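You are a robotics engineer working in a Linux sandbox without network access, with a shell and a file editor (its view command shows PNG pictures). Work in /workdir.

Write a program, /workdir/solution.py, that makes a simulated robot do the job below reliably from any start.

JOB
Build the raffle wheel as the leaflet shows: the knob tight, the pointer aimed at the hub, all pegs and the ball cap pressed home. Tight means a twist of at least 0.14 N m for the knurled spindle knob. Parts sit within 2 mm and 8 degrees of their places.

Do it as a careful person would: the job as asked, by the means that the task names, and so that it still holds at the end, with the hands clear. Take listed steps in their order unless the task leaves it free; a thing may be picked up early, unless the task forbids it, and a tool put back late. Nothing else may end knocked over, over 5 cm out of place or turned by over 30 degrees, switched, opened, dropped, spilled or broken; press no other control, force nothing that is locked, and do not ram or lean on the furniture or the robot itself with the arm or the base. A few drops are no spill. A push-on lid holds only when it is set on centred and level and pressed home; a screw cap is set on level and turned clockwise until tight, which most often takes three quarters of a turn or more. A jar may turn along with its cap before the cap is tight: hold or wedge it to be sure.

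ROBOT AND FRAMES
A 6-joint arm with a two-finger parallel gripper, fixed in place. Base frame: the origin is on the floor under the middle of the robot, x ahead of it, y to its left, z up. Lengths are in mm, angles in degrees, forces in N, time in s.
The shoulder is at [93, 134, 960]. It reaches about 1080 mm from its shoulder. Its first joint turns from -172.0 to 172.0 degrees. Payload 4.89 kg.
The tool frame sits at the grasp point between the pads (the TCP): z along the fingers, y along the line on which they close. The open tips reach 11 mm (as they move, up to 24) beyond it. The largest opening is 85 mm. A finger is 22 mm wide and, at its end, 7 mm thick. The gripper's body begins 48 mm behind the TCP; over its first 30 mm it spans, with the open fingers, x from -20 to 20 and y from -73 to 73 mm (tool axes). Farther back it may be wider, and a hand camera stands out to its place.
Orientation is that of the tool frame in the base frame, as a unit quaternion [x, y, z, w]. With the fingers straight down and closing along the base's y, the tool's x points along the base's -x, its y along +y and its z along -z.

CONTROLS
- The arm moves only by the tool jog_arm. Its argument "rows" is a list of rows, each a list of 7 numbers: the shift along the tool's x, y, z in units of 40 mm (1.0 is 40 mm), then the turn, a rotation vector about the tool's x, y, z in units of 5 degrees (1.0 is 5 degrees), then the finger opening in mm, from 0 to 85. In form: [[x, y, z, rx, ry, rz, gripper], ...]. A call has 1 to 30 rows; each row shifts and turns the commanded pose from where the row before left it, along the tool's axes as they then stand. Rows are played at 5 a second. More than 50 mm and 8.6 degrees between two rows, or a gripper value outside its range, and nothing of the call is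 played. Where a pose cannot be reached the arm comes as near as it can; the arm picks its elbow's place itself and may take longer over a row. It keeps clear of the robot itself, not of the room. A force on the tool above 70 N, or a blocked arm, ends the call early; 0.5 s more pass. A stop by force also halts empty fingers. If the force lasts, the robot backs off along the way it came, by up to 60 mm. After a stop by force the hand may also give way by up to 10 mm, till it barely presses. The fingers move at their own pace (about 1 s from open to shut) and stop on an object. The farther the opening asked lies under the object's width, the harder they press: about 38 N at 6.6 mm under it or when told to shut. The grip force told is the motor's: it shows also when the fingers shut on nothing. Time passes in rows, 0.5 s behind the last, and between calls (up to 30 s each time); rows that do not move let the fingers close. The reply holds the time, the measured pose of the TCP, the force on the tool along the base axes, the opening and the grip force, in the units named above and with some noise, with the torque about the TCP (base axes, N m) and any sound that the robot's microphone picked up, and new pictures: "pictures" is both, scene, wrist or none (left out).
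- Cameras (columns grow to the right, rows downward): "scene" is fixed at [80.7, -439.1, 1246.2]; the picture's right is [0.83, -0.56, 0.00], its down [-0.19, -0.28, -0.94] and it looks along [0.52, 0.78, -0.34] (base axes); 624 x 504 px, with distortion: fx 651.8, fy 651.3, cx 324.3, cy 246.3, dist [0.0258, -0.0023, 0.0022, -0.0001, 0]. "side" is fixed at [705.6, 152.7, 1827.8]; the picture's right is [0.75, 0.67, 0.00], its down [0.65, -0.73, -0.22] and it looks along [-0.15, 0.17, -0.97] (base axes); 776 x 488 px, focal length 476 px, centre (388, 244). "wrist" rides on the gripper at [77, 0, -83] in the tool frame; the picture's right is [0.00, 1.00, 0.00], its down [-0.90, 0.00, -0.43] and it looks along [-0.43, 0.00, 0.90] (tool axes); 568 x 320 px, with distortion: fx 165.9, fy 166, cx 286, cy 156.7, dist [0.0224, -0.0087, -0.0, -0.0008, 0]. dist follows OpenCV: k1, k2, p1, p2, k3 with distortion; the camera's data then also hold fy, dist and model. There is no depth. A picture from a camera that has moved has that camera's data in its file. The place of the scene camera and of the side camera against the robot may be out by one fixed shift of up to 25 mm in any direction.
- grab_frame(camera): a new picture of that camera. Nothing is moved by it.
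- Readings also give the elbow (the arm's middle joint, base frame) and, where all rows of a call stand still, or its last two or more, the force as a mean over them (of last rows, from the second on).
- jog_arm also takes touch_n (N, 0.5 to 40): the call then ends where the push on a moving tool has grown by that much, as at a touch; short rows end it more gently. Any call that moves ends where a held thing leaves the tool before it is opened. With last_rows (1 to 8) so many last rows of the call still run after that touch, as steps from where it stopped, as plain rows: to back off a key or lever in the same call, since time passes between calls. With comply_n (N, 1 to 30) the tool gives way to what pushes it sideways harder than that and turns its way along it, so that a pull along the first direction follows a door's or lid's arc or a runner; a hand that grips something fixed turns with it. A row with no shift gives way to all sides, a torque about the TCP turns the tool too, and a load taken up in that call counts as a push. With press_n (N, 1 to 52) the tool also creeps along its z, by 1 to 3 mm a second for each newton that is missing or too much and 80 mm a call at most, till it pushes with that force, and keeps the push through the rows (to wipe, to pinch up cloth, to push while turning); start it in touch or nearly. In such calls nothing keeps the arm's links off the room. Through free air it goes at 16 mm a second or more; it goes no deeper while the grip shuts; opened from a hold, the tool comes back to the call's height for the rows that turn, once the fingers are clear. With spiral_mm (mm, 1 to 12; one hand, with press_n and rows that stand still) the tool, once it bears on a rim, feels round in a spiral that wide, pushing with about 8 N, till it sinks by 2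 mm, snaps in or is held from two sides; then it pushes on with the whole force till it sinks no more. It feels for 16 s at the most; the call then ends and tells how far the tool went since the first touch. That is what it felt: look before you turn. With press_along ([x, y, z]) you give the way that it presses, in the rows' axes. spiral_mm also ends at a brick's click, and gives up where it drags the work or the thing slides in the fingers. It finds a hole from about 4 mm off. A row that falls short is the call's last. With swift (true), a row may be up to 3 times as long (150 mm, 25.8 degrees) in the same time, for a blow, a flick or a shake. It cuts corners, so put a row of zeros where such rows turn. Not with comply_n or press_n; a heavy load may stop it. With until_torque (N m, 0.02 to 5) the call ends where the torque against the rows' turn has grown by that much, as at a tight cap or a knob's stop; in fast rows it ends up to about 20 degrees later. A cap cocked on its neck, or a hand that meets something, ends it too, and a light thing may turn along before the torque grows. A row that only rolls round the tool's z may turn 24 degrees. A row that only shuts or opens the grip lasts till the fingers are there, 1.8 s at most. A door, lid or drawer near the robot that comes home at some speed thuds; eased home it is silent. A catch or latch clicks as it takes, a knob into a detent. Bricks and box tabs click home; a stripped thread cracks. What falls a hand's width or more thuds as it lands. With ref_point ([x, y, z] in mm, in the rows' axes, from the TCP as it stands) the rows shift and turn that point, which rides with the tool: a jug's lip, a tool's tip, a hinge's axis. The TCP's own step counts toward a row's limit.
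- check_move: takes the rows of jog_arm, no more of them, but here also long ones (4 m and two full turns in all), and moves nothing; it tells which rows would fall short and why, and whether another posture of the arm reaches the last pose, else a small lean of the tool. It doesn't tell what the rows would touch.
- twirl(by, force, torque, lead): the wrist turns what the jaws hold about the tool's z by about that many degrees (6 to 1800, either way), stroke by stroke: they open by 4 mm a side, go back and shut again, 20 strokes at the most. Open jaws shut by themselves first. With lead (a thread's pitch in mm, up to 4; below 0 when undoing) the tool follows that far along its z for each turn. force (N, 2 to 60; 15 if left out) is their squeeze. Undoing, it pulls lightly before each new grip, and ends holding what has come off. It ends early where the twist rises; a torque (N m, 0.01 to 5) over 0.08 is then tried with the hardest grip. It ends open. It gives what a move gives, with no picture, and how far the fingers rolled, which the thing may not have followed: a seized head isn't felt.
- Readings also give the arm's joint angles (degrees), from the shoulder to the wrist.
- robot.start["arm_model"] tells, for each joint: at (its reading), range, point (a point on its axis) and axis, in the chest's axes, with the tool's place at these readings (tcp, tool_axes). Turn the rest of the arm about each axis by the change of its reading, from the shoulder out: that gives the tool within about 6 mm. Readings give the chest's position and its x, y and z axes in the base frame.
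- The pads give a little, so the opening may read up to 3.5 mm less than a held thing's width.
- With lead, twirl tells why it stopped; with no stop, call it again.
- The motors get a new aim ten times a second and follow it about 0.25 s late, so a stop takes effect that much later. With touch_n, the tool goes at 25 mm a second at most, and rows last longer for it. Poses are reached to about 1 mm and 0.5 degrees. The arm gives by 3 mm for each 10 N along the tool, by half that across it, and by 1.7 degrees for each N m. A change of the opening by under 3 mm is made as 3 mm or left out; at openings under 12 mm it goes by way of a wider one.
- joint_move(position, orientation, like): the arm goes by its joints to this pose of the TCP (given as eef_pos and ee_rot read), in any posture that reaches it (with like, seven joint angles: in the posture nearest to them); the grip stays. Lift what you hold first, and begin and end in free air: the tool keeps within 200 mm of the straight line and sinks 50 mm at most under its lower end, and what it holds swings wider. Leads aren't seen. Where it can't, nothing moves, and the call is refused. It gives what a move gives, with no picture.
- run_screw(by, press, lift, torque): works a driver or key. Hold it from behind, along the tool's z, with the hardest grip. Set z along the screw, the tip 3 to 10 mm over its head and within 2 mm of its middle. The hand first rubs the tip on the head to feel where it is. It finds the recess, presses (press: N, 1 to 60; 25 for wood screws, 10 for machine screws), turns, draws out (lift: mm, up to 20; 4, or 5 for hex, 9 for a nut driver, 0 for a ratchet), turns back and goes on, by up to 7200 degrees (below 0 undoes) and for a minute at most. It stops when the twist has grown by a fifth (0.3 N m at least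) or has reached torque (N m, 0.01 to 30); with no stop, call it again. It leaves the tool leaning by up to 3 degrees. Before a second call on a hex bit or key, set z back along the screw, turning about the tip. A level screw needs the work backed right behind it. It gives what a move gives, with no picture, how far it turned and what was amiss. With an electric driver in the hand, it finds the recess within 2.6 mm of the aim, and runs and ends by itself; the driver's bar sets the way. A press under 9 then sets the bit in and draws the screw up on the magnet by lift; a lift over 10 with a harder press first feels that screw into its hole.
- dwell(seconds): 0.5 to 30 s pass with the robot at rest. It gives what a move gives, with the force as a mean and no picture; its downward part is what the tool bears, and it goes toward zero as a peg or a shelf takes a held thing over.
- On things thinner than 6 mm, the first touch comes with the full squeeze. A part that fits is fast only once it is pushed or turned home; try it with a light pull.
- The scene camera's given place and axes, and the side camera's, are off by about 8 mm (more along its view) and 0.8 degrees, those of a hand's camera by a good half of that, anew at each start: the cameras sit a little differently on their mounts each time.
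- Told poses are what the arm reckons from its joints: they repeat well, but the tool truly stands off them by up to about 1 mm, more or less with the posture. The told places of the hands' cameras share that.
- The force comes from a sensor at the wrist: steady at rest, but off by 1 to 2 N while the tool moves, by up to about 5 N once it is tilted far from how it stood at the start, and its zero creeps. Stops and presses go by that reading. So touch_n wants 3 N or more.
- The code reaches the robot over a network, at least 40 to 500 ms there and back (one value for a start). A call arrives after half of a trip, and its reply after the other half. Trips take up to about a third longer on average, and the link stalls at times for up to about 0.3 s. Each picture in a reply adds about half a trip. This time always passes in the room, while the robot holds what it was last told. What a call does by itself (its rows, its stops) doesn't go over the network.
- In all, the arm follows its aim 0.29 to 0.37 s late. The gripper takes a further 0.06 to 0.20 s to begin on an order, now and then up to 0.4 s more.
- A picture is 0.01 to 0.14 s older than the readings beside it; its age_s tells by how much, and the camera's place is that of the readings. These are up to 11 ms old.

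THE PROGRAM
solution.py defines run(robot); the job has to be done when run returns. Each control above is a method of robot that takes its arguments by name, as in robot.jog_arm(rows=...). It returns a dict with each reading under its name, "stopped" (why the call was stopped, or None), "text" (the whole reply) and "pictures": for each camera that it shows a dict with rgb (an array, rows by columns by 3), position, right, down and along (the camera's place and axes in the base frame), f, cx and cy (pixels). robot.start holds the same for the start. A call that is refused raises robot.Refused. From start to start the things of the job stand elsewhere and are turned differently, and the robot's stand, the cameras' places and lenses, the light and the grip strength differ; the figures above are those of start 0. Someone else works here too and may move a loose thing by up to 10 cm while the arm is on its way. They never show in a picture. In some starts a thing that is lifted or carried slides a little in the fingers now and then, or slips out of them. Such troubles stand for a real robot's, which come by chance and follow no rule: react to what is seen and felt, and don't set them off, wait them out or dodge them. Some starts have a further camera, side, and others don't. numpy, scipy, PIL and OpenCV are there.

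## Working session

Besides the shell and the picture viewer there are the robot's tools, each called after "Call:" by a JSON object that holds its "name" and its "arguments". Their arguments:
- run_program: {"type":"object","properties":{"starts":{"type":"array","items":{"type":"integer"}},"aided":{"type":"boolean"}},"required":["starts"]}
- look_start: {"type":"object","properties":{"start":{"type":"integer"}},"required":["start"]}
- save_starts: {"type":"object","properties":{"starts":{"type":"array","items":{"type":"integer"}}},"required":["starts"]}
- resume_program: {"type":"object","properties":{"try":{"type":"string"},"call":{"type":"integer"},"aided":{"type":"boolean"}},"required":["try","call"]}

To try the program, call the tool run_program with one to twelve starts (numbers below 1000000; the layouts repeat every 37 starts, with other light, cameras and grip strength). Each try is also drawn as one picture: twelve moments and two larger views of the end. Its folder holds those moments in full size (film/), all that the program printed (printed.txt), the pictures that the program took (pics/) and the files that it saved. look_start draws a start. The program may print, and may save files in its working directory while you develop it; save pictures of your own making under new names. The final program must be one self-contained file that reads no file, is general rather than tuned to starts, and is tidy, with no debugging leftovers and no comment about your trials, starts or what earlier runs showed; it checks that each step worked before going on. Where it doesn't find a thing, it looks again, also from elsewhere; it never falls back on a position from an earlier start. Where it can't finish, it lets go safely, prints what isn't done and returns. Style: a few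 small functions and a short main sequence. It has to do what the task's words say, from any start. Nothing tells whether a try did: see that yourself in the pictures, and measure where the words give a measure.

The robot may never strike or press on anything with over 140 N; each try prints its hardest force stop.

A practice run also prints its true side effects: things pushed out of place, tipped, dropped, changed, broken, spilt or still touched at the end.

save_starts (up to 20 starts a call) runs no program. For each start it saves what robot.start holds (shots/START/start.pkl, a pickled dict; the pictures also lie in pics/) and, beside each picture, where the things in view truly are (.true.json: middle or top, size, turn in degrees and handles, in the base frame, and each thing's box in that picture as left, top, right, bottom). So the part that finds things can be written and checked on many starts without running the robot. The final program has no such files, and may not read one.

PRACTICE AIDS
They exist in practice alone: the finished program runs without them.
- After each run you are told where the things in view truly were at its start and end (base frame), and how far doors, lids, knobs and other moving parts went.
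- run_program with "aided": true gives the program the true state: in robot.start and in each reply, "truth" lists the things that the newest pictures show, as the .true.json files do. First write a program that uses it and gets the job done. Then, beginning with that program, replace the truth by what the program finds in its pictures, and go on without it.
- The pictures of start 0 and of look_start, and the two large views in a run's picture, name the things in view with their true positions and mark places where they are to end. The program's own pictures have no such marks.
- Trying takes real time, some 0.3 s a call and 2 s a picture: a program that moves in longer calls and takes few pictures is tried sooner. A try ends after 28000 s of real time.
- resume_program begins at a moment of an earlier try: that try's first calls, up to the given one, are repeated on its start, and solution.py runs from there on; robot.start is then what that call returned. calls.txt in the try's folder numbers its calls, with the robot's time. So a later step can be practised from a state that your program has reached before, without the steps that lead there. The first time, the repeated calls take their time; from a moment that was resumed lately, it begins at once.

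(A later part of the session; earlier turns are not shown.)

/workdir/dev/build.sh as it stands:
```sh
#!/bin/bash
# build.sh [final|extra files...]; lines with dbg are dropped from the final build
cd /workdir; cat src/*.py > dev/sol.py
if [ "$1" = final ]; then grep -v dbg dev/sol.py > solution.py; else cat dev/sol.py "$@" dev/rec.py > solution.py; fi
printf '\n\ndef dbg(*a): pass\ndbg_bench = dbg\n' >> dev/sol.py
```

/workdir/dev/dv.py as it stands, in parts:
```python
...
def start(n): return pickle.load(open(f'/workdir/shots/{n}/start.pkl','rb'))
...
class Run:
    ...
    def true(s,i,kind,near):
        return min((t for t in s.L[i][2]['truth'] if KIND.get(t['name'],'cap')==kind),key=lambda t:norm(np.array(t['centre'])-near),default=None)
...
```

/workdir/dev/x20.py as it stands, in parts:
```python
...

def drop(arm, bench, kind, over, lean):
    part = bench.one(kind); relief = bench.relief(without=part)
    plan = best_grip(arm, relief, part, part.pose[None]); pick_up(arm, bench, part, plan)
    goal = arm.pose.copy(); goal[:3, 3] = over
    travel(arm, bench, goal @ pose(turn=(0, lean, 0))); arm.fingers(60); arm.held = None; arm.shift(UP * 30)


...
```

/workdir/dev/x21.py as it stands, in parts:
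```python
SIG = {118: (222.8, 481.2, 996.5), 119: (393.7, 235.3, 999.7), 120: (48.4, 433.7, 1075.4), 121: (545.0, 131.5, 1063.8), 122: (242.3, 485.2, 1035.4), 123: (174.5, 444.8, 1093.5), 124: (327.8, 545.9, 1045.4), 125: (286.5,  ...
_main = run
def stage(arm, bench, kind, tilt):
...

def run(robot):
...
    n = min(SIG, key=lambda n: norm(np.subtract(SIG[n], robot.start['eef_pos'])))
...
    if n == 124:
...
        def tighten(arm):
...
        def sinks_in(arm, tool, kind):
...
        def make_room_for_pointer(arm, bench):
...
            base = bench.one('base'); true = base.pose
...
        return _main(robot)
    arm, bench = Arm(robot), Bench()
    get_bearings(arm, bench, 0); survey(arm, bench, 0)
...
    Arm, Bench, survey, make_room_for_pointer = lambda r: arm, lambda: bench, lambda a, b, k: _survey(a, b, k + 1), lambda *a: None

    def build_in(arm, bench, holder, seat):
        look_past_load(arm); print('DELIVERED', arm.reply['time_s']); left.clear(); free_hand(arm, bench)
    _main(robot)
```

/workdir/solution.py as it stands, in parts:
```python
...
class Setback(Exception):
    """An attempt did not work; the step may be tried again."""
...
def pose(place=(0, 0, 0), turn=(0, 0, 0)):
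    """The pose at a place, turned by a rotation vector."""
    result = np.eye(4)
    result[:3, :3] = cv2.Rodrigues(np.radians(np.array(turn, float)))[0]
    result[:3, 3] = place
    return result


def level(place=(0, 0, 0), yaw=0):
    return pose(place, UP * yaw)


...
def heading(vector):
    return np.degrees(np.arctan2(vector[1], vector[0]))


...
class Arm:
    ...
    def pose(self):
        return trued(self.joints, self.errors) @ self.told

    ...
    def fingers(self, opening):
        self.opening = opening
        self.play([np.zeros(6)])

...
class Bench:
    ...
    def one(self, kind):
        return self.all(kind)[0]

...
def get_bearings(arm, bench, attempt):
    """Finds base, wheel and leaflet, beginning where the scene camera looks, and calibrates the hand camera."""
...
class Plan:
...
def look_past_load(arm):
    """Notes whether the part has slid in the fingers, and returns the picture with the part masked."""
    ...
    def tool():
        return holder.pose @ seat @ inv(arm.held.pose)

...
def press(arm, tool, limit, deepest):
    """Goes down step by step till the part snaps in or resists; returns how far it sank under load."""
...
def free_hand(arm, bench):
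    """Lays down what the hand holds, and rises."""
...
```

```bash
cd /workdir; python - <<'E'
s=open('dev/x20.py').read()
head=s[:s.index('def drop(')]
open('dev/x21.py','w').write(head+'''def run(robot):
    global Arm, Bench, build_in, survey, make_room_for_pointer, tighten, sinks_in, press_home
    n = min(SIG, key=lambda n: norm(np.subtract(SIG[n], robot.start['eef_pos'])))
    if norm(np.subtract(SIG[n], robot.start['eef_pos'])) > 1 or n not in (124, 146): return _main(robot)
    if n == 124:
        _t, _s, _p, _m = tighten, sinks_in, press_home, make_room_for_pointer
        def tighten(arm):
            global tighten
            tighten = _t; arm.fingers(45); arm.held = None; raise Setback('STAGED knob')
        def sinks_in(arm, tool, kind):
            global sinks_in
            if kind != 'cap': return _s(arm, tool, kind)
            if press(arm, tool, 5, 1) < 1.5 and arm.pose[2, 3] - tool[2, 3] > 4.5: return False
            sinks_in = _s; arm.fingers(30); arm.held = None; raise Setback('STAGED cap ' + arm.heard)
        def make_room_for_pointer(arm, bench):
            global make_room_for_pointer
            make_room_for_pointer = _m
            base = bench.one('base'); true = base.pose
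            base.pose = true @ level(yaw=13 + heading(bench.one('wheel').pose[:, 0]) - heading(true[:, 0]))
            try: _m(arm, bench)
            finally: base.pose = true
            _m(arm, bench)
        return _main(robot)
    arm, bench = Arm(robot), Bench()
    get_bearings(arm, bench, 0); survey(arm, bench, 0)
    stage(arm, bench, 'cap', 84); stage(arm, bench, 'cap', 180)
    left = ['cap']; bench.steps_left = lambda: list(left); _survey = survey
    Arm, Bench, survey, make_room_for_pointer = lambda r: arm, lambda: bench, lambda a, b, k: _survey(a, b, k + 1), lambda *a: None

    def build_in(arm, bench, holder, seat):
        look_past_load(arm); print('DELIVERED', arm.reply['time_s']); left.clear(); free_hand(arm, bench)
    _main(robot)
''')
E
dev/build.sh dev/x21.py; python -c "import ast;ast.parse(open('/workdir/solution.py').read())"
```

```text
(no output)
```

Call:
{"name": "run_program", "arguments": {"starts": [124,146,185,186,187,189,190,191,200,201,214,217], "aided": true}}

```text
start 124: the program ran to its end; ended at 1693 s after 1018 calls; force stops 0; side effects: none; picture: runs/021_start124/film.png
truly, at the start (base frame, mm): raffle wheel base middle [453.0, 432.0, 790.0], turned -1.0 degrees; brass thrust collar middle [720.0, 303.0, 755.0], turned 0.0 degrees; number wheel middle [100.0, 429.0, 766.0], turned 3.0 degrees; blue fibre washer middle [524.0, 249.0, 752.0], turned -33.0 degrees; green pillar middle [676.0, 253.0, 765.0], turned 135.0 degrees; brass pointer middle [716.0, 364.0, 755.0], turned 20.0 degrees; knurled spindle knob middle [840.0, 275.0, 760.0], turned -83.0 degrees; wheel peg middle [688.0, 421.0, 756.0], turned -77.0 degrees; wheel peg middle [787.0, 410.0, 756.0], turned -178.0 degrees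; wheel peg middle [763.0, 459.0, 772.0], turned 0.0 degrees; wheel peg middle [865.0, 467.0, 756.0], turned -91.0 degrees; wheel peg middle [641.0, 518.0, 756.0], turned 62.0 degrees; wheel peg middle [717.0, 505.0, 772.0], turned 0.0 degrees; wheel peg middle [763.0, 505.0, 772.0], turned 0.0 degrees; wheel peg middle [809.0, 505.0, 772.0], turned 0.0 degrees; wheel peg middle [671.0, 551.0, 772.0], turned 0.0 degrees
truly, at the end (base frame, mm): raffle wheel base middle [453.0, 432.0, 790.0], turned -1.0 degrees; brass thrust collar middle [428.0, 433.0, 776.0], turned 52.0 degrees; number wheel middle [428.0, 433.0, 797.0], turned -1.0 degrees; blue fibre washer middle [428.0, 433.0, 815.0], turned 3.0 degrees; green pillar middle [577.0, 431.0, 786.0], turned 180.0 degrees; brass pointer middle [566.0, 431.0, 806.0], turned 0.0 degrees; knurled spindle knob middle [428.0, 433.0, 829.0], turned -109.0 degrees; wheel peg middle [333.0, 460.0, 800.0], turned -106.0 degrees; wheel peg middle [452.0, 338.0, 801.0], turned -87.0 degrees; wheel peg middle [359.0, 503.0, 801.0], turned 14.0 degrees; wheel peg middle [496.0, 363.0, 800.0], turned -18.0 degrees; wheel peg middle [358.0, 365.0, 801.0], turned 135.0 degrees; wheel peg middle [454.0, 527.0, 801.0], turned -1.0 degrees; wheel peg middle [498.0, 502.0, 801.0], turned -1.0 degrees; wheel peg middle [523.0, 457.0, 801.0], turned -16.0 degrees; wheel peg middle [333.0, 409.0, 801.0], turned 0.0 degrees
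Setback: STAGED knob
Setback: there was no room to grip the peg
Setback: STAGED cap 
The raffle wheel is built.
cpu 245

start 146: the program ran to its end; ended at 205 s after 101 calls; force stops 0; side effects: none; picture: runs/021_start146/film.png
truly, at the start (base frame, mm): raffle wheel base middle [500.0, 440.0, 790.0], turned 0.0 degrees; brass thrust collar middle [939.0, 286.0, 755.0], turned 16.0 degrees; number wheel middle [114.0, 378.0, 766.0], turned 105.0 degrees; blue fibre washer middle [484.0, 257.0, 752.0], turned -71.0 degrees; green pillar middle [620.0, 253.0, 765.0], turned 141.0 degrees; brass pointer middle [848.0, 355.0, 755.0], turned 37.0 degrees; knurled spindle knob middle [797.0, 258.0, 760.0], turned -72.0 degrees; wheel peg middle [721.0, 459.0, 772.0], turned 0.0 degrees; wheel peg middle [784.0, 388.0, 756.0], turned -66.0 degrees; wheel peg middle [848.0, 414.0, 756.0], turned -93.0 degrees; wheel peg middle [962.0, 489.0, 756.0], turned 12.0 degrees; wheel peg middle [691.0, 534.0, 756.0], turned 91.0 degrees; wheel peg middle [767.0, 505.0, 772.0], turned 0.0 degrees; wheel peg middle [813.0, 505.0, 772.0], turned 0.0 degrees; wheel peg middle [976.0, 413.0, 756.0], turned 40.0 degrees; wheel peg middle [721.0, 551.0, 772.0], turned 0.0 degrees
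truly, at the end (base frame, mm): raffle wheel base middle [500.0, 440.0, 790.0], turned 0.0 degrees; brass thrust collar middle [939.0, 286.0, 755.0], turned 16.0 degrees; number wheel middle [114.0, 378.0, 766.0], turned 105.0 degrees; blue fibre washer middle [484.0, 257.0, 752.0], turned -71.0 degrees; green pillar middle [620.0, 253.0, 765.0], turned 141.0 degrees; brass pointer middle [848.0, 355.0, 755.0], turned 37.0 degrees; knurled spindle knob middle [797.0, 258.0, 760.0], turned -72.0 degrees; wheel peg middle [721.0, 459.0, 772.0], turned 0.0 degrees; wheel peg middle [784.0, 388.0, 756.0], turned -66.0 degrees; wheel peg middle [848.0, 414.0, 756.0], turned -93.0 degrees; wheel peg middle [962.0, 489.0, 756.0], turned 12.0 degrees; wheel peg middle [691.0, 534.0, 756.0], turned 91.0 degrees; wheel peg middle [767.0, 505.0, 772.0], turned 0.0 degrees; wheel peg middle [813.0, 505.0, 772.0], turned 0.0 degrees; wheel peg middle [976.0, 413.0, 756.0], turned 40.0 degrees; wheel peg middle [721.0, 551.0, 772.0], turned 0.0 degrees
Traceback (most recent call last):
  File "solution.py", line 1547, in run
    _run(R)
    ~~~~^^^
  File "solution.py", line 1508, in run
    get_bearings(arm, bench, 0); survey(arm, bench, 0)
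                                 ~~~~~~^^^^^^^^^^^^^^^
  File "solution.py", line 932, in survey
    note_loose_parts(arm, bench, views, due if attempt else None)
    ~~~~~~~~~~~~~~~~^^^^^^^^^^^^^^^^^^^^^^^^^^^^^^^^^^^^^^^^^^^^^
  File "solution.py", line 909, in note_loose_parts
    part = examine(arm, bench, part)
  File "solution.py", line 885, in examine
    views, ground = views_round(arm, bench, thing.middle, 3, 180), bench.relief()
                    ~~~~~~~~~~~^^^^^^^^^^^^^^^^^^^^^^^^^^^^^^^^^^
  File "solution.py", line 793, in views_round
    travel(arm, bench, tool)
    ~~~~~~^^^^^^^^^^^^^^^^^^
  File "solution.py", line 711, in travel
    raise Setback("there is no free way for the arm")
<run_path>.Setback: there is no free way for the arm
cpu 45

start 185: the program ran to its end; ended at 1790 s after 964 calls; force stops 0; side effects: none; picture: runs/021_start185/film.png
truly, at the start (base frame, mm): raffle wheel base middle [429.0, 404.0, 790.0], turned -6.0 degrees; brass thrust collar middle [838.0, 332.0, 755.0], turned 17.0 degrees; number wheel middle [89.0, 437.0, 766.0], turned 177.0 degrees; blue fibre washer middle [960.0, 376.0, 752.0], turned 106.0 degrees; green pillar middle [642.0, 309.0, 765.0], turned -67.0 degrees; brass pointer middle [719.0, 363.0, 755.0], turned -122.0 degrees; knurled spindle knob middle [799.0, 270.0, 760.0], turned 173.0 degrees; wheel peg middle [670.0, 419.0, 756.0], turned 161.0 degrees; wheel peg middle [741.0, 301.0, 756.0], turned 95.0 degrees; wheel peg middle [763.0, 459.0, 772.0], turned 0.0 degrees; wheel peg middle [924.0, 449.0, 756.0], turned -37.0 degrees; wheel peg middle [671.0, 505.0, 772.0], turned 0.0 degrees; wheel peg middle [717.0, 505.0, 772.0], turned 0.0 degrees; wheel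 peg middle [763.0, 505.0, 772.0], turned 0.0 degrees; wheel peg middle [852.0, 444.0, 756.0], turned -84.0 degrees; wheel peg middle [636.0, 540.0, 756.0], turned -136.0 degrees
truly, at the end (base frame, mm): raffle wheel base middle [429.0, 404.0, 790.0], turned -6.0 degrees; brass thrust collar middle [405.0, 408.0, 776.0], turned -24.0 degrees; number wheel middle [405.0, 407.0, 797.0], turned 147.0 degrees; blue fibre washer middle [405.0, 407.0, 815.0], turned 97.0 degrees; green pillar middle [553.0, 391.0, 786.0], turned -6.0 degrees; brass pointer middle [543.0, 392.0, 806.0], turned -6.0 degrees; knurled spindle knob middle [405.0, 407.0, 829.0], turned 159.0 degrees; wheel peg middle [309.0, 387.0, 801.0], turned 148.0 degrees; wheel peg middle [478.0, 473.0, 801.0], turned 89.0 degrees; wheel peg middle [498.0, 377.0, 801.0], turned 27.0 degrees; wheel peg middle [501.0, 428.0, 801.0], turned -4.0 degrees; wheel peg middle [470.0, 335.0, 801.0], turned -34.0 degrees; wheel peg middle [332.0, 342.0, 801.0], turned 72.0 degrees; wheel peg middle [374.0, 315.0, 801.0], turned 72.0 degrees; wheel peg middle [312.0, 438.0, 801.0], turned 132.0 degrees; wheel peg middle [435.0, 501.0, 801.0], turned 177.0 degrees
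Setback: the peg did not go home
The raffle wheel is built.
cpu 99

start 186: the program ran to its end; ended at 1574 s after 971 calls; force stops 0; side effects: none; picture: runs/021_start186/film.png
truly, at the start (base frame, mm): raffle wheel base middle [450.0, 440.0, 790.0], turned 0.0 degrees; brass thrust collar middle [836.0, 312.0, 755.0], turned -158.0 degrees; number wheel middle [54.0, 427.0, 766.0], turned -103.0 degrees; blue fibre washer middle [542.0, 253.0, 752.0], turned 122.0 degrees; green pillar middle [676.0, 369.0, 765.0], turned 86.0 degrees; brass pointer middle [703.0, 305.0, 755.0], turned -81.0 degrees; knurled spindle knob middle [818.0, 391.0, 760.0], turned 61.0 degrees; wheel peg middle [632.0, 428.0, 756.0], turned -87.0 degrees; wheel peg middle [717.0, 459.0, 772.0], turned 0.0 degrees; wheel peg middle [734.0, 403.0, 756.0], turned 142.0 degrees; wheel peg middle [912.0, 395.0, 756.0], turned 21.0 degrees; wheel peg middle [671.0, 505.0, 772.0], turned 0.0 degrees; wheel peg middle [717.0, 505.0, 772.0], turned 0.0 degrees; wheel peg middle [763.0, 505.0, 772.0], turned 0.0 degrees; wheel peg middle [897.0, 477.0, 756.0], turned -46.0 degrees; wheel peg middle [671.0, 551.0, 772.0], turned 0.0 degrees
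truly, at the end (base frame, mm): raffle wheel base middle [450.0, 440.0, 790.0], turned 0.0 degrees; brass thrust collar middle [425.0, 440.0, 776.0], turned -74.0 degrees; number wheel middle [425.0, 440.0, 797.0], turned -118.0 degrees; blue fibre washer middle [425.0, 440.0, 815.0], turned 152.0 degrees; green pillar middle [574.0, 440.0, 786.0], turned 89.0 degrees; brass pointer middle [563.0, 440.0, 806.0], turned 0.0 degrees; knurled spindle knob middle [425.0, 440.0, 829.0], turned 34.0 degrees; wheel peg middle [454.0, 347.0, 800.0], turned 32.0 degrees; wheel peg middle [518.0, 469.0, 801.0], turned 32.0 degrees; wheel peg middle [396.0, 534.0, 800.0], turned 141.0 degrees; wheel peg middle [404.0, 344.0, 801.0], turned -69.0 degrees; wheel peg middle [521.0, 419.0, 801.0], turned 33.0 degrees; wheel peg middle [491.0, 512.0, 801.0], turned 33.0 degrees; wheel peg middle [329.0, 461.0, 801.0], turned 46.0 degrees; wheel peg middle [497.0, 374.0, 800.0], turned -28.0 degrees; wheel peg middle [353.0, 506.0, 801.0], turned 48.0 degrees
Setback: stopped in row 12: the held thing left the tool; the commanded pose is now the measured one
The raffle wheel is built.
cpu 111

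start 187: the program ran to its end; ended at 1770 s after 980 calls; force stops 0; side effects: none; picture: runs/021_start187/film.png
truly, at the start (base frame, mm): raffle wheel base middle [429.0, 423.0, 790.0], turned -4.0 degrees; brass thrust collar middle [749.0, 239.0, 755.0], turned 33.0 degrees; number wheel middle [36.0, 395.0, 766.0], turned 55.0 degrees; blue fibre washer middle [655.0, 299.0, 752.0], turned -65.0 degrees; green pillar middle [736.0, 312.0, 765.0], turned -105.0 degrees; brass pointer middle [794.0, 310.0, 755.0], turned 26.0 degrees; knurled spindle knob middle [644.0, 382.0, 760.0], turned 30.0 degrees; wheel peg middle [630.0, 440.0, 756.0], turned 46.0 degrees; wheel peg middle [717.0, 459.0, 772.0], turned 0.0 degrees; wheel peg middle [763.0, 459.0, 772.0], turned 0.0 degrees; wheel peg middle [855.0, 370.0, 756.0], turned -81.0 degrees; wheel peg middle [634.0, 534.0, 756.0], turned 86.0 degrees; wheel peg middle [717.0, 505.0, 772.0], turned 0.0 degrees; wheel peg middle [763.0, 505.0, 772.0], turned 0.0 degrees; wheel peg middle [855.0, 455.0, 756.0], turned 96.0 degrees; wheel peg middle [671.0, 551.0, 772.0], turned 0.0 degrees
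truly, at the end (base frame, mm): raffle wheel base middle [366.0, 451.0, 790.0], turned -3.0 degrees; brass thrust collar middle [342.0, 453.0, 776.0], turned 28.0 degrees; number wheel middle [342.0, 453.0, 797.0], turned -2.0 degrees; blue fibre washer middle [342.0, 453.0, 815.0], turned -26.0 degrees; green pillar middle [491.0, 445.0, 786.0], turned -93.0 degrees; brass pointer middle [480.0, 446.0, 806.0], turned -3.0 degrees; knurled spindle knob middle [342.0, 453.0, 829.0], turned 68.0 degrees; wheel peg middle [313.0, 359.0, 802.0], turned -63.0 degrees; wheel peg middle [320.0, 548.0, 801.0], turned 59.0 degrees; wheel peg middle [437.0, 475.0, 801.0], turned 43.0 degrees; wheel peg middle [408.0, 381.0, 801.0], turned -78.0 degrees; wheel peg middle [248.0, 482.0, 801.0], turned 149.0 degrees; wheel peg middle [246.0, 431.0, 801.0], turned 43.0 degrees; wheel peg middle [435.0, 424.0, 801.0], turned 27.0 degrees; wheel peg middle [371.0, 546.0, 801.0], turned -45.0 degrees; wheel peg middle [414.0, 519.0, 801.0], turned 28.0 degrees
Setback: the base is not where it was
Setback: the peg did not go home
The raffle wheel is built.
cpu 149

start 189: the program ran to its end; ended at 1431 s after 701 calls; force stops 0; side effects: none; picture: runs/021_start189/film.png
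truly, at the start (base frame, mm): raffle wheel base middle [343.0, 361.0, 790.0], turned -177.0 degrees; brass thrust collar middle [777.0, 259.0, 755.0], turned -90.0 degrees; number wheel middle [10.0, 425.0, 766.0], turned -6.0 degrees; blue fibre washer middle [733.0, 344.0, 752.0], turned -72.0 degrees; green pillar middle [560.0, 270.0, 765.0], turned -45.0 degrees; brass pointer middle [642.0, 309.0, 755.0], turned 167.0 degrees; knurled spindle knob middle [699.0, 252.0, 760.0], turned 43.0 degrees; wheel peg middle [574.0, 426.0, 756.0], turned 71.0 degrees; wheel peg middle [547.0, 317.0, 756.0], turned -21.0 degrees; wheel peg middle [594.0, 374.0, 756.0], turned 124.0 degrees; wheel peg middle [801.0, 402.0, 756.0], turned 80.0 degrees; wheel peg middle [621.0, 505.0, 772.0], turned 0.0 degrees; wheel peg middle [667.0, 505.0, 772.0], turned 0.0 degrees; wheel peg middle [713.0, 505.0, 772.0], turned 0.0 degrees; wheel peg middle [863.0, 514.0, 756.0], turned -155.0 degrees; wheel peg middle [548.0, 493.0, 756.0], turned 127.0 degrees
truly, at the end (base frame, mm): raffle wheel base middle [344.0, 361.0, 790.0], turned -177.0 degrees; brass thrust collar middle [369.0, 363.0, 776.0], turned -14.0 degrees; number wheel middle [369.0, 362.0, 797.0], turned -86.0 degrees; blue fibre washer middle [369.0, 362.0, 815.0], turned -79.0 degrees; green pillar middle [219.0, 354.0, 786.0], turned 3.0 degrees; brass pointer middle [230.0, 355.0, 806.0], turned -177.0 degrees; knurled spindle knob middle [368.0, 362.0, 829.0], turned 44.0 degrees; wheel peg middle [350.0, 266.0, 801.0], turned 3.0 degrees; wheel peg middle [337.0, 455.0, 801.0], turned -175.0 degrees; wheel peg middle [273.0, 381.0, 801.0], turned 138.0 degrees; wheel peg middle [465.0, 343.0, 801.0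], turned 15.0 degrees; wheel peg middle [304.0, 289.0, 801.0], turned -56.0 degrees; wheel peg middle [433.0, 436.0, 801.0], turned -27.0 degrees; wheel peg middle [295.0, 427.0, 802.0], turned -26.0 degrees; wheel peg middle [400.0, 270.0, 800.0], turned 2.0 degrees; wheel peg middle [388.0, 459.0, 801.0], turned 123.0 degrees
The raffle wheel is built.
cpu 93

start 190: the program ran to its end; ended at 1440 s after 919 calls; force stops 0; side effects: none; picture: runs/021_start190/film.png
truly, at the start (base frame, mm): raffle wheel base middle [600.0, -474.0, 790.0], turned 179.0 degrees; brass thrust collar middle [293.0, -343.0, 755.0], turned -145.0 degrees; number wheel middle [939.0, -431.0, 766.0], turned -161.0 degrees; blue fibre washer middle [210.0, -317.0, 752.0], turned -121.0 degrees; green pillar middle [553.0, -299.0, 765.0], turned 39.0 degrees; brass pointer middle [365.0, -406.0, 755.0], turned -164.0 degrees; knurled spindle knob middle [204.0, -409.0, 760.0], turned 179.0 degrees; wheel peg middle [379.0, -509.0, 772.0], turned -180.0 degrees; wheel peg middle [333.0, -509.0, 772.0], turned -180.0 degrees; wheel peg middle [287.0, -423.0, 756.0], turned 142.0 degrees; wheel peg middle [146.0, -390.0, 756.0], turned -174.0 degrees; wheel peg middle [379.0, -555.0, 772.0], turned -180.0 degrees; wheel peg middle [333.0, -555.0, 772.0], turned -180.0 degrees; wheel peg middle [287.0, -555.0, 772.0], turned -180.0 degrees; wheel peg middle [241.0, -555.0, 772.0], turned -180.0 degrees; wheel peg middle [379.0, -601.0, 772.0], turned -180.0 degrees
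truly, at the end (base frame, mm): raffle wheel base middle [601.0, -474.0, 790.0], turned 179.0 degrees; brass thrust collar middle [625.0, -474.0, 776.0], turned -118.0 degrees; number wheel middle [625.0, -474.0, 797.0], turned 117.0 degrees; blue fibre washer middle [625.0, -474.0, 815.0], turned -127.0 degrees; green pillar middle [476.0, -472.0, 786.0], turned -1.0 degrees; brass pointer middle [487.0, -472.0, 806.0], turned 179.0 degrees; knurled spindle knob middle [626.0, -474.0, 829.0], turned 171.0 degrees; wheel peg middle [718.0, -505.0, 801.0], turned 177.0 degrees; wheel peg middle [691.0, -547.0, 801.0], turned 178.0 degrees; wheel peg middle [595.0, -567.0, 801.0], turned -164.0 degrees; wheel peg middle [552.0, -539.0, 801.0], turned 164.0 degrees; wheel peg middle [532.0, -443.0, 801.0], turned -169.0 degrees; wheel peg middle [698.0, -409.0, 801.0], turned 178.0 degrees; wheel peg middle [645.0, -570.0, 802.0], turned 177.0 degrees; wheel peg middle [721.0, -454.0, 801.0], turned -153.0 degrees; wheel peg middle [656.0, -381.0, 801.0], turned 177.0 degrees
Setback: the knob is not where it was
Setback: the arm fell short
The raffle wheel is built.
cpu 141

start 191: the program ran to its end; ended at 1115 s after 743 calls; force stops 0; side effects: none; picture: runs/021_start191/film.png
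truly, at the start (base frame, mm): raffle wheel base middle [500.0, 440.0, 790.0], turned 0.0 degrees; brass thrust collar middle [703.0, 327.0, 755.0], turned -125.0 degrees; number wheel middle [161.0, 395.0, 766.0], turned 21.0 degrees; blue fibre washer middle [948.0, 371.0, 752.0], turned -36.0 degrees; green pillar middle [600.0, 271.0, 765.0], turned 44.0 degrees; brass pointer middle [742.0, 383.0, 755.0], turned -177.0 degrees; knurled spindle knob middle [772.0, 290.0, 760.0], turned -23.0 degrees; wheel peg middle [721.0, 459.0, 772.0], turned 0.0 degrees; wheel peg middle [767.0, 459.0, 772.0], turned 0.0 degrees; wheel peg middle [802.0, 398.0, 756.0], turned 111.0 degrees; wheel peg middle [820.0, 303.0, 756.0], turned -90.0 degrees; wheel peg middle [721.0, 505.0, 772.0], turned 0.0 degrees; wheel peg middle [767.0, 505.0, 772.0], turned 0.0 degrees; wheel peg middle [813.0, 505.0, 772.0], turned 0.0 degrees; wheel peg middle [873.0, 385.0, 756.0], turned 46.0 degrees; wheel peg middle [721.0, 551.0, 772.0], turned 0.0 degrees
truly, at the end (base frame, mm): raffle wheel base middle [500.0, 440.0, 790.0], turned 0.0 degrees; brass thrust collar middle [475.0, 440.0, 776.0], turned -81.0 degrees; number wheel middle [475.0, 440.0, 797.0], turned 31.0 degrees; blue fibre washer middle [475.0, 440.0, 815.0], turned -1.0 degrees; green pillar middle [624.0, 440.0, 786.0], turned 90.0 degrees; brass pointer middle [614.0, 440.0, 806.0], turned 0.0 degrees; knurled spindle knob middle [475.0, 440.0, 829.0], turned 5.0 degrees; wheel peg middle [407.0, 370.0, 801.0], turned 0.0 degrees; wheel peg middle [501.0, 345.0, 801.0], turned 16.0 degrees; wheel peg middle [405.0, 508.0, 800.0], turned 176.0 degrees; wheel peg middle [545.0, 371.0, 801.0], turned -45.0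 degrees; wheel peg middle [449.0, 534.0, 801.0], turned 16.0 degrees; wheel peg middle [544.0, 510.0, 801.0], turned 31.0 degrees; wheel peg middle [570.0, 415.0, 801.0], turned 15.0 degrees; wheel peg middle [380.0, 464.0, 802.0], turned 137.0 degrees; wheel peg middle [499.0, 535.0, 801.0], turned 16.0 degrees
The raffle wheel is built.
cpu 77

start 200: the program ran to its end; ended at 1280 s after 750 calls; force stops 0; side effects: none; picture: runs/021_start200/film.png
truly, at the start (base frame, mm): raffle wheel base middle [458.0, 439.0, 790.0], turned -43.0 degrees; brass thrust collar middle [708.0, 1.0, 755.0], turned 145.0 degrees; number wheel middle [204.0, 652.0, 766.0], turned -132.0 degrees; blue fibre washer middle [406.0, 218.0, 752.0], turned 9.0 degrees; green pillar middle [696.0, 69.0, 765.0], turned -62.0 degrees; brass pointer middle [647.0, 159.0, 755.0], turned -45.0 degrees; knurled spindle knob middle [604.0, 118.0, 760.0], turned -82.0 degrees; wheel peg middle [595.0, 212.0, 756.0], turned 155.0 degrees; wheel peg middle [690.0, 242.0, 772.0], turned -45.0 degrees; wheel peg middle [681.0, 189.0, 756.0], turned 153.0 degrees; wheel peg middle [629.0, 71.0, 756.0], turned 50.0 degrees; wheel peg middle [566.0, 276.0, 756.0], turned 100.0 degrees; wheel peg middle [723.0, 274.0, 772.0], turned -45.0 degrees; wheel peg middle [755.0, 242.0, 772.0], turned -45.0 degrees; wheel peg middle [836.0, 169.0, 756.0], turned 94.0 degrees; wheel peg middle [690.0, 362.0, 756.0], turned -77.0 degrees
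truly, at the end (base frame, mm): raffle wheel base middle [458.0, 439.0, 790.0], turned -43.0 degrees; brass thrust collar middle [439.0, 456.0, 776.0], turned 168.0 degrees; number wheel middle [439.0, 456.0, 797.0], turned 168.0 degrees; blue fibre washer middle [439.0, 456.0, 815.0], turned 0.0 degrees; green pillar middle [549.0, 354.0, 786.0], turned -42.0 degrees; brass pointer middle [541.0, 362.0, 806.0], turned -43.0 degrees; knurled spindle knob middle [439.0, 456.0, 829.0], turned 1.0 degrees; wheel peg middle [352.0, 500.0, 801.0], turned 168.0 degrees; wheel peg middle [493.0, 374.0, 801.0], turned -27.0 degrees; wheel peg middle [483.0, 544.0, 801.0], turned 154.0 degrees; wheel peg middle [357.0, 403.0, 801.0], turned -169.0 degrees; wheel peg middle [341.0, 451.0, 801.0], turned -177.0 degrees; wheel peg middle [537.0, 462.0, 801.0], turned -26.0 degrees; wheel peg middle [521.0, 510.0, 801.0], turned -28.0 degrees; wheel peg middle [386.0, 538.0, 801.0], turned -177.0 degrees; wheel peg middle [395.0, 369.0, 801.0], turned -56.0 degrees
Setback: the peg is not where it was
The raffle wheel is built.
cpu 118

start 201: the program ran to its end; ended at 1167 s after 713 calls; force stops 0; side effects: none; picture: runs/021_start201/film.png
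truly, at the start (base frame, mm): raffle wheel base middle [559.0, 205.0, 790.0], turned -45.0 degrees; brass thrust collar middle [539.0, -26.0, 755.0], turned -112.0 degrees; number wheel middle [292.0, 416.0, 766.0], turned -35.0 degrees; blue fibre washer middle [680.0, -173.0, 752.0], turned 25.0 degrees; green pillar middle [869.0, -103.0, 765.0], turned 129.0 degrees; brass pointer middle [720.0, -73.0, 755.0], turned -42.0 degrees; knurled spindle knob middle [633.0, -94.0, 760.0], turned -153.0 degrees; wheel peg middle [610.0, -9.0, 756.0], turned -3.0 degrees; wheel peg middle [704.0, 5.0, 756.0], turned -21.0 degrees; wheel peg middle [793.0, -3.0, 772.0], turned -45.0 degrees; wheel peg middle [749.0, -114.0, 756.0], turned -135.0 degrees; wheel peg middle [761.0, 95.0, 772.0], turned -45.0 degrees; wheel peg middle [793.0, 62.0, 772.0], turned -45.0 degrees; wheel peg middle [826.0, 30.0, 772.0], turned -45.0 degrees; wheel peg middle [816.0, -166.0, 756.0], turned 87.0 degrees; wheel peg middle [793.0, 127.0, 772.0], turned -45.0 degrees
truly, at the end (base frame, mm): raffle wheel base middle [558.0, 205.0, 790.0], turned -45.0 degrees; number wheel middle [541.0, 222.0, 797.0], turned -76.0 degrees; blue fibre washer middle [541.0, 222.0, 815.0], turned 83.0 degrees; green pillar middle [647.0, 117.0, 786.0], turned 135.0 degrees; brass pointer middle [639.0, 125.0, 806.0], turned -45.0 degrees; knurled spindle knob middle [541.0, 223.0, 829.0], turned -118.0 degrees; wheel peg middle [455.0, 175.0, 801.0], turned -79.0 degrees; wheel peg middle [539.0, 124.0, 801.0], turned -91.0 degrees; wheel peg middle [627.0, 270.0, 802.0], turned -31.0 degrees; wheel peg middle [589.0, 137.0, 800.0], turned -106.0 degrees; wheel peg middle [457.0, 273.0, 802.0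], turned -60.0 degrees; wheel peg middle [625.0, 172.0, 801.0], turned -16.0 degrees; wheel peg middle [542.0, 320.0, 801.0], turned 14.0 degrees; wheel peg middle [443.0, 224.0, 801.0], turned 103.0 degrees; wheel peg middle [491.0, 138.0, 801.0], turned -1.0 degrees; wheel peg middle [639.0, 221.0, 801.0], turned -30.0 degrees
The raffle wheel is built.
cpu 86

start 214: the program ran to its end; ended at 2178 s after 1184 calls; force stops 0; side effects: none; picture: runs/021_start214/film.png
truly, at the start (base frame, mm): raffle wheel base middle [501.0, 431.0, 790.0], turned -2.0 degrees; brass thrust collar middle [886.0, 308.0, 755.0], turned 172.0 degrees; number wheel middle [148.0, 364.0, 766.0], turned -77.0 degrees; blue fibre washer middle [948.0, 512.0, 752.0], turned -140.0 degrees; green pillar middle [695.0, 263.0, 765.0], turned 160.0 degrees; brass pointer middle [810.0, 363.0, 755.0], turned 16.0 degrees; knurled spindle knob middle [745.0, 278.0, 760.0], turned 92.0 degrees; wheel peg middle [733.0, 349.0, 756.0], turned -180.0 degrees; wheel peg middle [767.0, 459.0, 772.0], turned 0.0 degrees; wheel peg middle [751.0, 398.0, 756.0], turned -45.0 degrees; wheel peg middle [886.0, 366.0, 756.0], turned 163.0 degrees; wheel peg middle [721.0, 505.0, 772.0], turned 0.0 degrees; wheel peg middle [767.0, 505.0, 772.0], turned 0.0 degrees; wheel peg middle [813.0, 505.0, 772.0], turned 0.0 degrees; wheel peg middle [931.0, 497.0, 757.0], turned -77.0 degrees; wheel peg middle [684.0, 537.0, 756.0], turned -88.0 degrees
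truly, at the end (base frame, mm): raffle wheel base middle [501.0, 431.0, 790.0], turned -2.0 degrees; brass thrust collar middle [475.0, 432.0, 776.0], turned -122.0 degrees; number wheel middle [476.0, 432.0, 797.0], turned -125.0 degrees; blue fibre washer middle [476.0, 432.0, 815.0], turned -30.0 degrees; green pillar middle [625.0, 426.0, 786.0], turned 178.0 degrees; brass pointer middle [614.0, 427.0, 806.0], turned -2.0 degrees; knurled spindle knob middle [476.0, 432.0, 829.0], turned 137.0 degrees; wheel peg middle [379.0, 415.0, 801.0], turned 149.0 degrees; wheel peg middle [459.0, 528.0, 801.0], turned 24.0 degrees; wheel peg middle [442.0, 340.0, 801.0], turned -36.0 degrees; wheel peg middle [572.0, 449.0, 801.0], turned 133.0 degrees; wheel peg middle [568.0, 398.0, 801.0], turned 24.0 degrees; wheel peg middle [401.0, 369.0, 801.0], turned 55.0 degrees; wheel peg middle [551.0, 495.0, 801.0], turned 41.0 degrees; wheel peg middle [539.0, 357.0, 801.0], turned 146.0 degrees; wheel peg middle [493.0, 335.0, 801.0], turned -81.0 degrees
Setback: the collar is not where it was
Setback: the peg did not snap home
Setback: the peg did not snap home
The raffle wheel is built.
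cpu 189

start 217: the program ran to its end; ended at 1348 s after 765 calls; force stops 0; side effects: none; picture: runs/021_start217/film.png
truly, at the start (base frame, mm): raffle wheel base middle [700.0, -134.0, 790.0], turned -135.0 degrees; brass thrust collar middle [531.0, -19.0, 755.0], turned -54.0 degrees; number wheel middle [927.0, 151.0, 766.0], turned -148.0 degrees; blue fibre washer middle [462.0, -80.0, 752.0], turned -138.0 degrees; green pillar middle [446.0, -526.0, 765.0], turned -138.0 degrees; brass pointer middle [486.0, -225.0, 755.0], turned 84.0 degrees; knurled spindle knob middle [356.0, -285.0, 760.0], turned 110.0 degrees; wheel peg middle [565.0, -274.0, 756.0], turned 51.0 degrees; wheel peg middle [525.0, -337.0, 772.0], turned -135.0 degrees; wheel peg middle [385.0, -324.0, 756.0], turned 70.0 degrees; wheel peg middle [380.0, -392.0, 756.0], turned 157.0 degrees; wheel peg middle [593.0, -292.0, 756.0], turned 105.0 degrees; wheel peg middle [557.0, -369.0, 772.0], turned -135.0 degrees; wheel peg middle [525.0, -402.0, 772.0], turned -135.0 degrees; wheel peg middle [492.0, -434.0, 772.0], turned -135.0 degrees; wheel peg middle [622.0, -369.0, 772.0], turned -135.0 degrees
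truly, at the end (base frame, mm): raffle wheel base middle [700.0, -134.0, 790.0], turned -135.0 degrees; brass thrust collar middle [717.0, -117.0, 776.0], turned -57.0 degrees; number wheel middle [717.0, -117.0, 797.0], turned 160.0 degrees; blue fibre washer middle [717.0, -117.0, 815.0], turned -115.0 degrees; green pillar middle [611.0, -223.0, 786.0], turned -135.0 degrees; brass pointer middle [620.0, -214.0, 806.0], turned -135.0 degrees; knurled spindle knob middle [717.0, -117.0, 829.0], turned 120.0 degrees; wheel peg middle [620.0, -108.0, 802.0], turned -126.0 degrees; wheel peg middle [726.0, -19.0, 801.0], turned -80.0 degrees; wheel peg middle [773.0, -37.0, 801.0], turned 100.0 degrees; wheel peg middle [759.0, -206.0, 801.0], turned -140.0 degrees; wheel peg middle [637.0, -61.0, 801.0], turned 166.0 degrees; wheel peg middle [661.0, -197.0, 801.0], turned -110.0 degrees; wheel peg middle [628.0, -158.0, 801.0], turned -96.0 degrees; wheel peg middle [806.0, -75.0, 801.0], turned -49.0 degrees; wheel peg middle [815.0, -125.0, 801.0], turned -125.0 degrees
Setback: the peg is not where it was
The raffle wheel is built.
cpu 113
```

```bash
cd /workdir; cp -r src dev/src_021; for n in 190 200 217 214 185 187 186; do echo "== $n"; grep -B7 SETBACK runs/021_start$n/dbg.txt | cut -c1-170; done; tail -12 runs/021_start146/dbg.txt | cut -c1-200
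```

```text
== 190
[163 264]    aimed [ 0.42  0.38 19.44]
[164 267]    slide 5 3.76 [0.6, 1.4, 4.5]
[165 268]    slide 9 3.26 [0.8, 1.1, 7.4]
[165 268]    try 0.55 0.12 True [0.44 0.04 3.25] [0.8, 1.1, 7.4]
[168 272]   confirm 0.94 0.7 0.7 [0.36 0.28 0.  ] -2.54
[168 272] knob [ 204.01 -408.82  761.56] False cost 14.85
[170 276]   refresh knob 0.02 [ 1.34 -1.88  0.  ] [-0. -0. -0.]
[170 276] SETBACK the knob is not where it was
--
[210 324] standing wheel [0.1  0.13 0.15 0.16 0.18 0.19 0.21 0.22 0.24 0.26 0.26 0.28]
[210 324] perched [0.15 0.16 0.17 0.17 0.19 0.19 0.19 0.19 0.2  0.21 0.22 0.26]
[210 324] standing rack [-0.15 -0.15 -0.13  0.62  0.63  0.66  0.66  0.67  0.68  0.71  0.74  0.75]
[210 324] collar 0 []
[210 324] pointer 1 [0.74 0.31 0.3 ]
[210 324] pillar 1 [0.72 0.33 0.31]
[210 324] knob 1 [0.81 0.7  0.61]
[211 353] SETBACK the arm fell short
== 200
[212 501]    press 22 -1.16 3.2 
[213 502]    press 22 -2.26 6.7 
[214 503]    press 22 -6.26 3.0 snap
[214 503]    try 0.04 0.98 True [ 0.92 -0.04 -6.1 ] [0.5, -0.5, 11.9]
[216 506] peg [689.62 362.87 755.47] True cost 139.79
[218 511]   refresh peg 0.99 [ 0.01 -0.94 -0.  ] [ 0.09  0.   -0.  ]
[220 512]   refresh peg 0.51 [-0.   -0.03  0.  ] [-0.05  0.   -0.  ]
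[220 512] SETBACK the peg is not where it was
== 217
[308 667]    press 8 0.96 9.1 
[309 668]    press 22 -0.44 3.4 
[310 669]    press 22 -4.04 -0.3 snap
[310 669]    try -0.43 -0.76 True [-0.17  0.13 -3.94] [-3.1, 2.7, 6.9]
[312 673] peg [531.86 -18.89 756.66] True cost 124.95
[314 678]   refresh peg 0.79 [-1.61  0.75 -0.  ] [-1.42  0.   -0.  ]
[316 680]   refresh peg 0.41 [-0.05 -0.06 -0.08] [0.01 0.   0.  ]
[316 680] SETBACK the peg is not where it was
== 214
[85 170]  examine washer 0.57 [947.75 511.88 753.62] [(0.62, 1.0)]
[85 170] cap 1 [0.71 0.4 ]
[85 170] peg 6 [0.72 0.67 0.66 0.65 0.6  0.52 0.45 0.42]
[91 193]  examine peg 0.6 [750.74 396.78 757.12] [(0.72, -0.0), (0.38, 1.0), (0.39, -1.0)]
[97 207]  examine peg 0.52 [886.04 365.74 757.12] [(0.78, -0.0), (0.31, -1.0)]
[97 207] collar [885.81 307.89 756.12] False cost 12.93
[99 212]   refresh collar 0.01 [ 0.24 -0.5  -0.  ] [ 0.  0. -0.]
[99 212] SETBACK the collar is not where it was
--
[417 993]    try 0.12 -0.26 True [ 0.38  0.55 -6.63] [1.2, 4.1, 16.8]
[422 1003]    press 8 7.67 0.7 
[423 1004]    press 8 5.67 1.4 
[424 1005]    press 8 4.07 2.0 
[425 1006]    press 8 3.77 4.7 
[426 1008]    press 8 3.77 7.8 
[427 1009]    press 8 3.67 10.3 
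[428 1011] SETBACK the peg did not snap home
--
[632 1346]    try -0.43 -1.2 True [ 0.36  0.6  -6.11] [-0.8, -2.9, 20.0]
[637 1356]    press 8 7.1 0.3 
[638 1358]    press 8 5.5 1.3 
[639 1359]    press 8 3.7 2.6 
[640 1360]    press 8 3.4 5.1 
[641 1361]    press 8 3.3 7.1 
[642 1362]    press 8 3.3 9.1 
[643 1364] SETBACK the peg did not snap home
== 185
[650 1266]   refresh wheel 0.9 [-0.09 -0.01  0.08] [-0.02  0.   -0.08]
[653 1271]    aimed [-0.73 -0.46 10.37]
[654 1272]    press 8 8.25 0.7 
[655 1274]    press 8 6.55 0.9 
[656 1275]    press 8 5.85 3.8 
[657 1276]    press 8 5.65 8.4 
[657 1276]    try -0.43 1.86 False [ 0.05 -0.42  5.7 ] [0.0, 1.6, 8.7]
[658 1278] SETBACK the peg did not go home
== 187
[82 162]   refresh collar 0.85 [-0.19  0.3  -0.26] [-0. -0. -0.]
[84 168]   touched -0.69 -0.26
[84 168]   refresh collar 0.86 [-0.2   0.28 -0.  ] [-0. -0. -0.]
[85 170]   grip 32.0 [-1.5, -0.6, 4.7] [-0.1  -0.15 -0.66]
[87 172]   in hand 0.8 0.89 0.36 [-0.57  0.    0.65] 1.94
[89 177]   in hand 0.75 0.98 0.56 [-1.26 -0.    1.05] 0.75
[89 177]   pin 0.0 [-1.5 -1.5  0. ] base 0.01 [-0.03 -0.34 -0.  ]
[89 177] SETBACK the base is not where it was
--
[638 1242]    press 8 8.49 -0.3 
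[639 1243]    press 8 5.99 0.5 
[640 1244]    press 8 4.69 2.7 
[641 1245]    press 8 4.59 5.0 
[642 1247]    press 8 4.49 7.2 
[643 1248]    press 8 4.29 9.4 
[643 1248]    try -0.88 -0.88 False [0.39 0.83 4.35] [-1.4, -1.6, 10.2]
[644 1249] SETBACK the peg did not go home
== 186
[870 1421]   refresh pointer 0.89 [ 0.09  0.68 -0.  ] [ 0.    0.   -0.59]
[872 1422]   refresh pointer 0.89 [-0.1  -0.05 -0.34] [0.   0.   0.02]
[874 1428]   touched -0.09 -0.34
[874 1428]   refresh pointer 0.89 [-0.   -0.05 -0.  ] [0.   0.   0.01]
[875 1429]   grip 26.0 [0.0, 0.1, 2.8] [ 0.35 -0.46 -1.03]
[877 1431]   in hand 0.64 0.84 1.36 [-0.84 -0.   -0.45] 1.76
[877 1431]   SLID
[878 1434] SETBACK stopped in row 12: the held thing left the tool; the commanded pose is now the measured one
[73 116] standing rack [-0.23 -0.19 -0.18 -0.16 -0.15  0.55  0.57  0.6   0.64  0.65  0.68  0.74]
[73 116] collar 1 [0.78 0.48 0.39]
[73 116] pointer 1 [0.77 0.4  0.38]
[73 116] pillar 1 [0.72 0.4  0.38]
[73 116] knob 1 [0.94 0.69 0.39]
[73 116] washer 1 [0.7]
[73 116] cap 1 [0.82 0.3 ]
[73 116] peg 5 [0.62 0.55 0.54 0.54 0.54 0.54 0.51]
[79 154]  examine peg 0.62 [784.81 387.99 757.08] [(0.57, -0.0), (0.28, 1.0), (0.32, -1.0)]
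[85 169]  examine peg 0.55 [691.54 534.68 757.08] [(0.74, 0.0), (0.45, -1.0)]
[91 182]  examine peg 0.54 [194.36 359.66 768.58] []
[97 198]  examine peg 0.54 [848.11 414.26 757.08] [(0.68, -0.0), (0.34, 1.0), (0.36, -1.0)]
```

View /workdir/runs/021_start124/film.png

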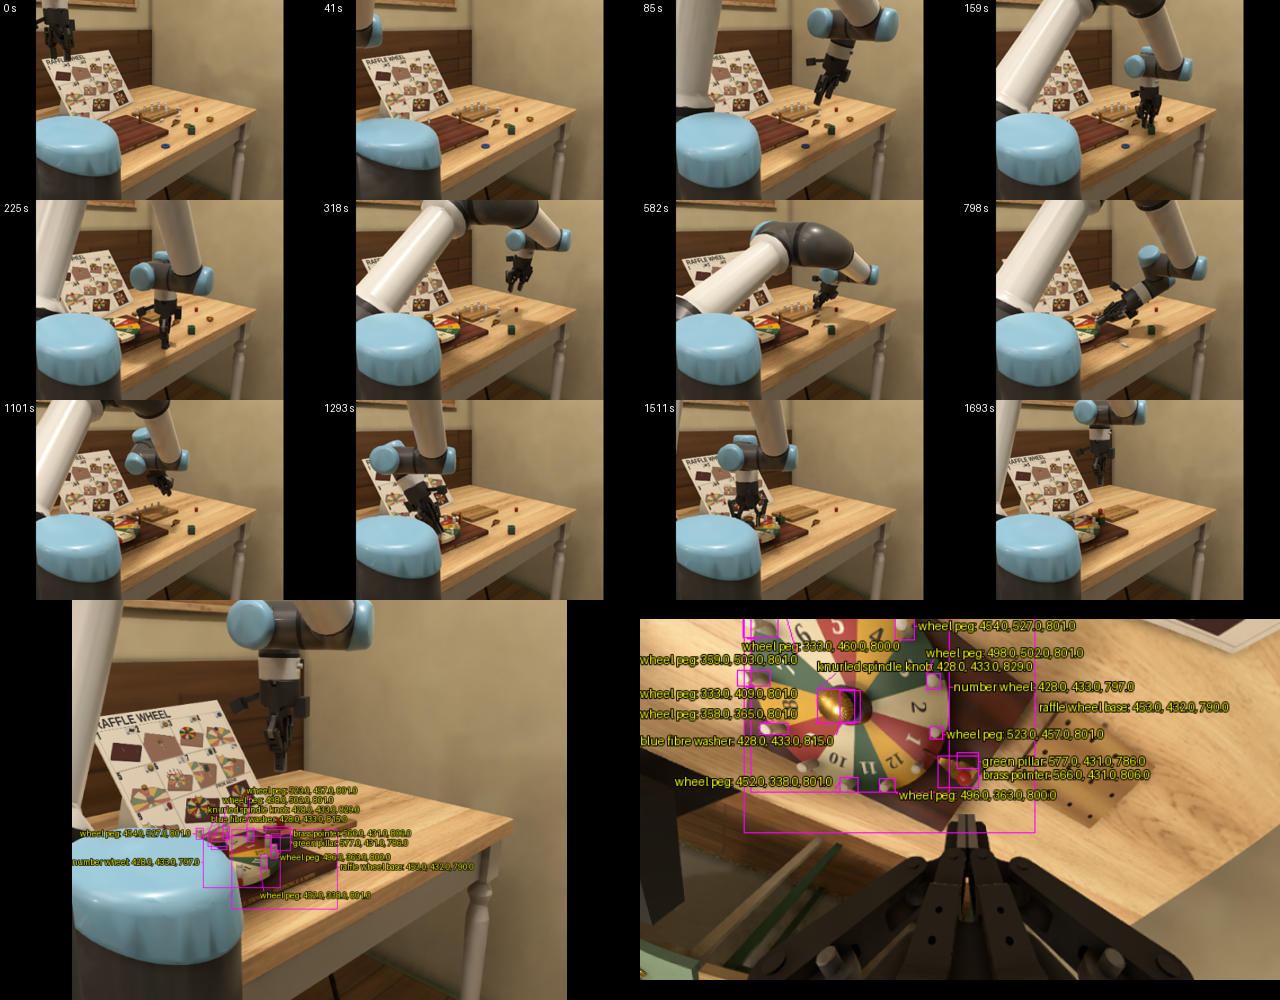

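```bash
cd /workdir; cat dev/calls.py dev/at.py; sed -n 1,15p dev/slides.py; python dev/calls.py 21 190 209 213 2>&1 | cut -c1-600
```

```text
"calls.py run start first last [kind]"
import sys; sys.path.insert(0,'/workdir/dev')
from dv import *
run_,n,a,b=map(int,sys.argv[1:5]); L=rec(run_,n)
for i in range(a,b+1):
    e=L[i]; r=e[2]; k={x:y for x,y in e[1].items() if x!='rows'}
    tr=[(t['centre'],t['tilt'],t['yaw']) for t in r.get('truth',[]) if len(sys.argv)>5 and KIND.get(t['name'],'cap') in sys.argv[5].split(',') and ('peg' not in t['name'] or norm(np.array(t['centre'])-L[i if 'eef_pos' in r else i-1][2]['eef_pos'])<110)]
    print(i,e[3][-4:-1] if e[0]=='jog_arm' else e[0],len(e[1].get('rows',())),k if e[0]!='grab_frame' else '',*[r[x] for x in('eef_pos','force','ft_torque','width','heard') if x in r],(r.get('stopped') or '')[:60],*tr)
"at.py RUN start:call[:kind[:zoom]] ... : pictures with the believed outlines"
import sys; sys.path.insert(0,'/workdir/dev')
from dv import *
ims=[]; C={}
for a in sys.argv[2:]:
    w=a.split(':'); n,i=int(w[0]),int(w[1]); R=C.setdefault(n,None) or Run(int(sys.argv[1]),n); C[n]=R
    while R.L[i][0]!='grab_frame': i-=1
    v=R.view(i); b=R.bench(i); arm=R.arm(i); T=[t for t in b.things if len(w)>2 and w[2] in(t.kind,'all')]
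    if len(w)>2 and w[2]=='held': T=[Thing(arm.held.kind,arm.pose@arm.held.pose)]
    if len(w)>3:
        T=[min(T,key=lambda t:norm((t.middle-arm.pose[:3,3])[:2]))]; im=show(v,T if w[3]!='n' else [],box=(lambda c:[*(c-(71,40)),*(c+(71,40))])(v.project(T[0].middle)),k=4,mask=w[3]!='n')
    else: im=show(v,T,k=1,mask=bool(T))
    cv2.putText(im,f'{n}:{i}',(4,14),0,.5,(0,255,255)); ims.append(im)
mont(ims,3,'/tmp/a.png',1)
"slides.py RUN... : true motion of the held part in the tool frame during free moves"
import sys; sys.path.insert(0,'/workdir/dev')
from dv import *
import dv
def lite(run,n):
    f=open(f'/workdir/runs/{run:03d}_start{n}/rec.pkl','rb'); out=[]
    while True:
        try: out.append(pickle.load(f))
        except Exception: return out
if __name__=='__main__':
  for run in map(int,sys.argv[1:]):
    for n in runs(run):
        L=lite(run,n); S={}; f=open(f'/workdir/runs/{run:03d}_start{n}/state.pkl','rb')
        while True:
            try: e=pickle.load(f); S[e[0]]=e[3]
209 ['look_at', 'travel', 'follow'] 4 {} [407.2, -514.4, 886.4] [0.9, 0.0, -0.1] [-0.01, 0.09, 0.0] 42.3 
210 grab_frame 0  
211 ['views_round', 'travel', 'follow'] 8 {} [125.9, -432.5, 842.6] [1.6, -0.6, 0.6] [0.07, 0.22, 0.02] 42.3 
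212 ['free_hand', 'let_go', 'fingers'] 1 {} [126.0, -432.6, 842.5] [1.5, -0.1, 0.5] [0.0, 0.2, 0.01] 42.3 
213 ['let_go', 'shift', 'follow'] 4 {} [125.9, -432.7, 844.6] [1.0, -0.1, 0.3] [-0.01, 0.14, 0.0] 42.3 
```

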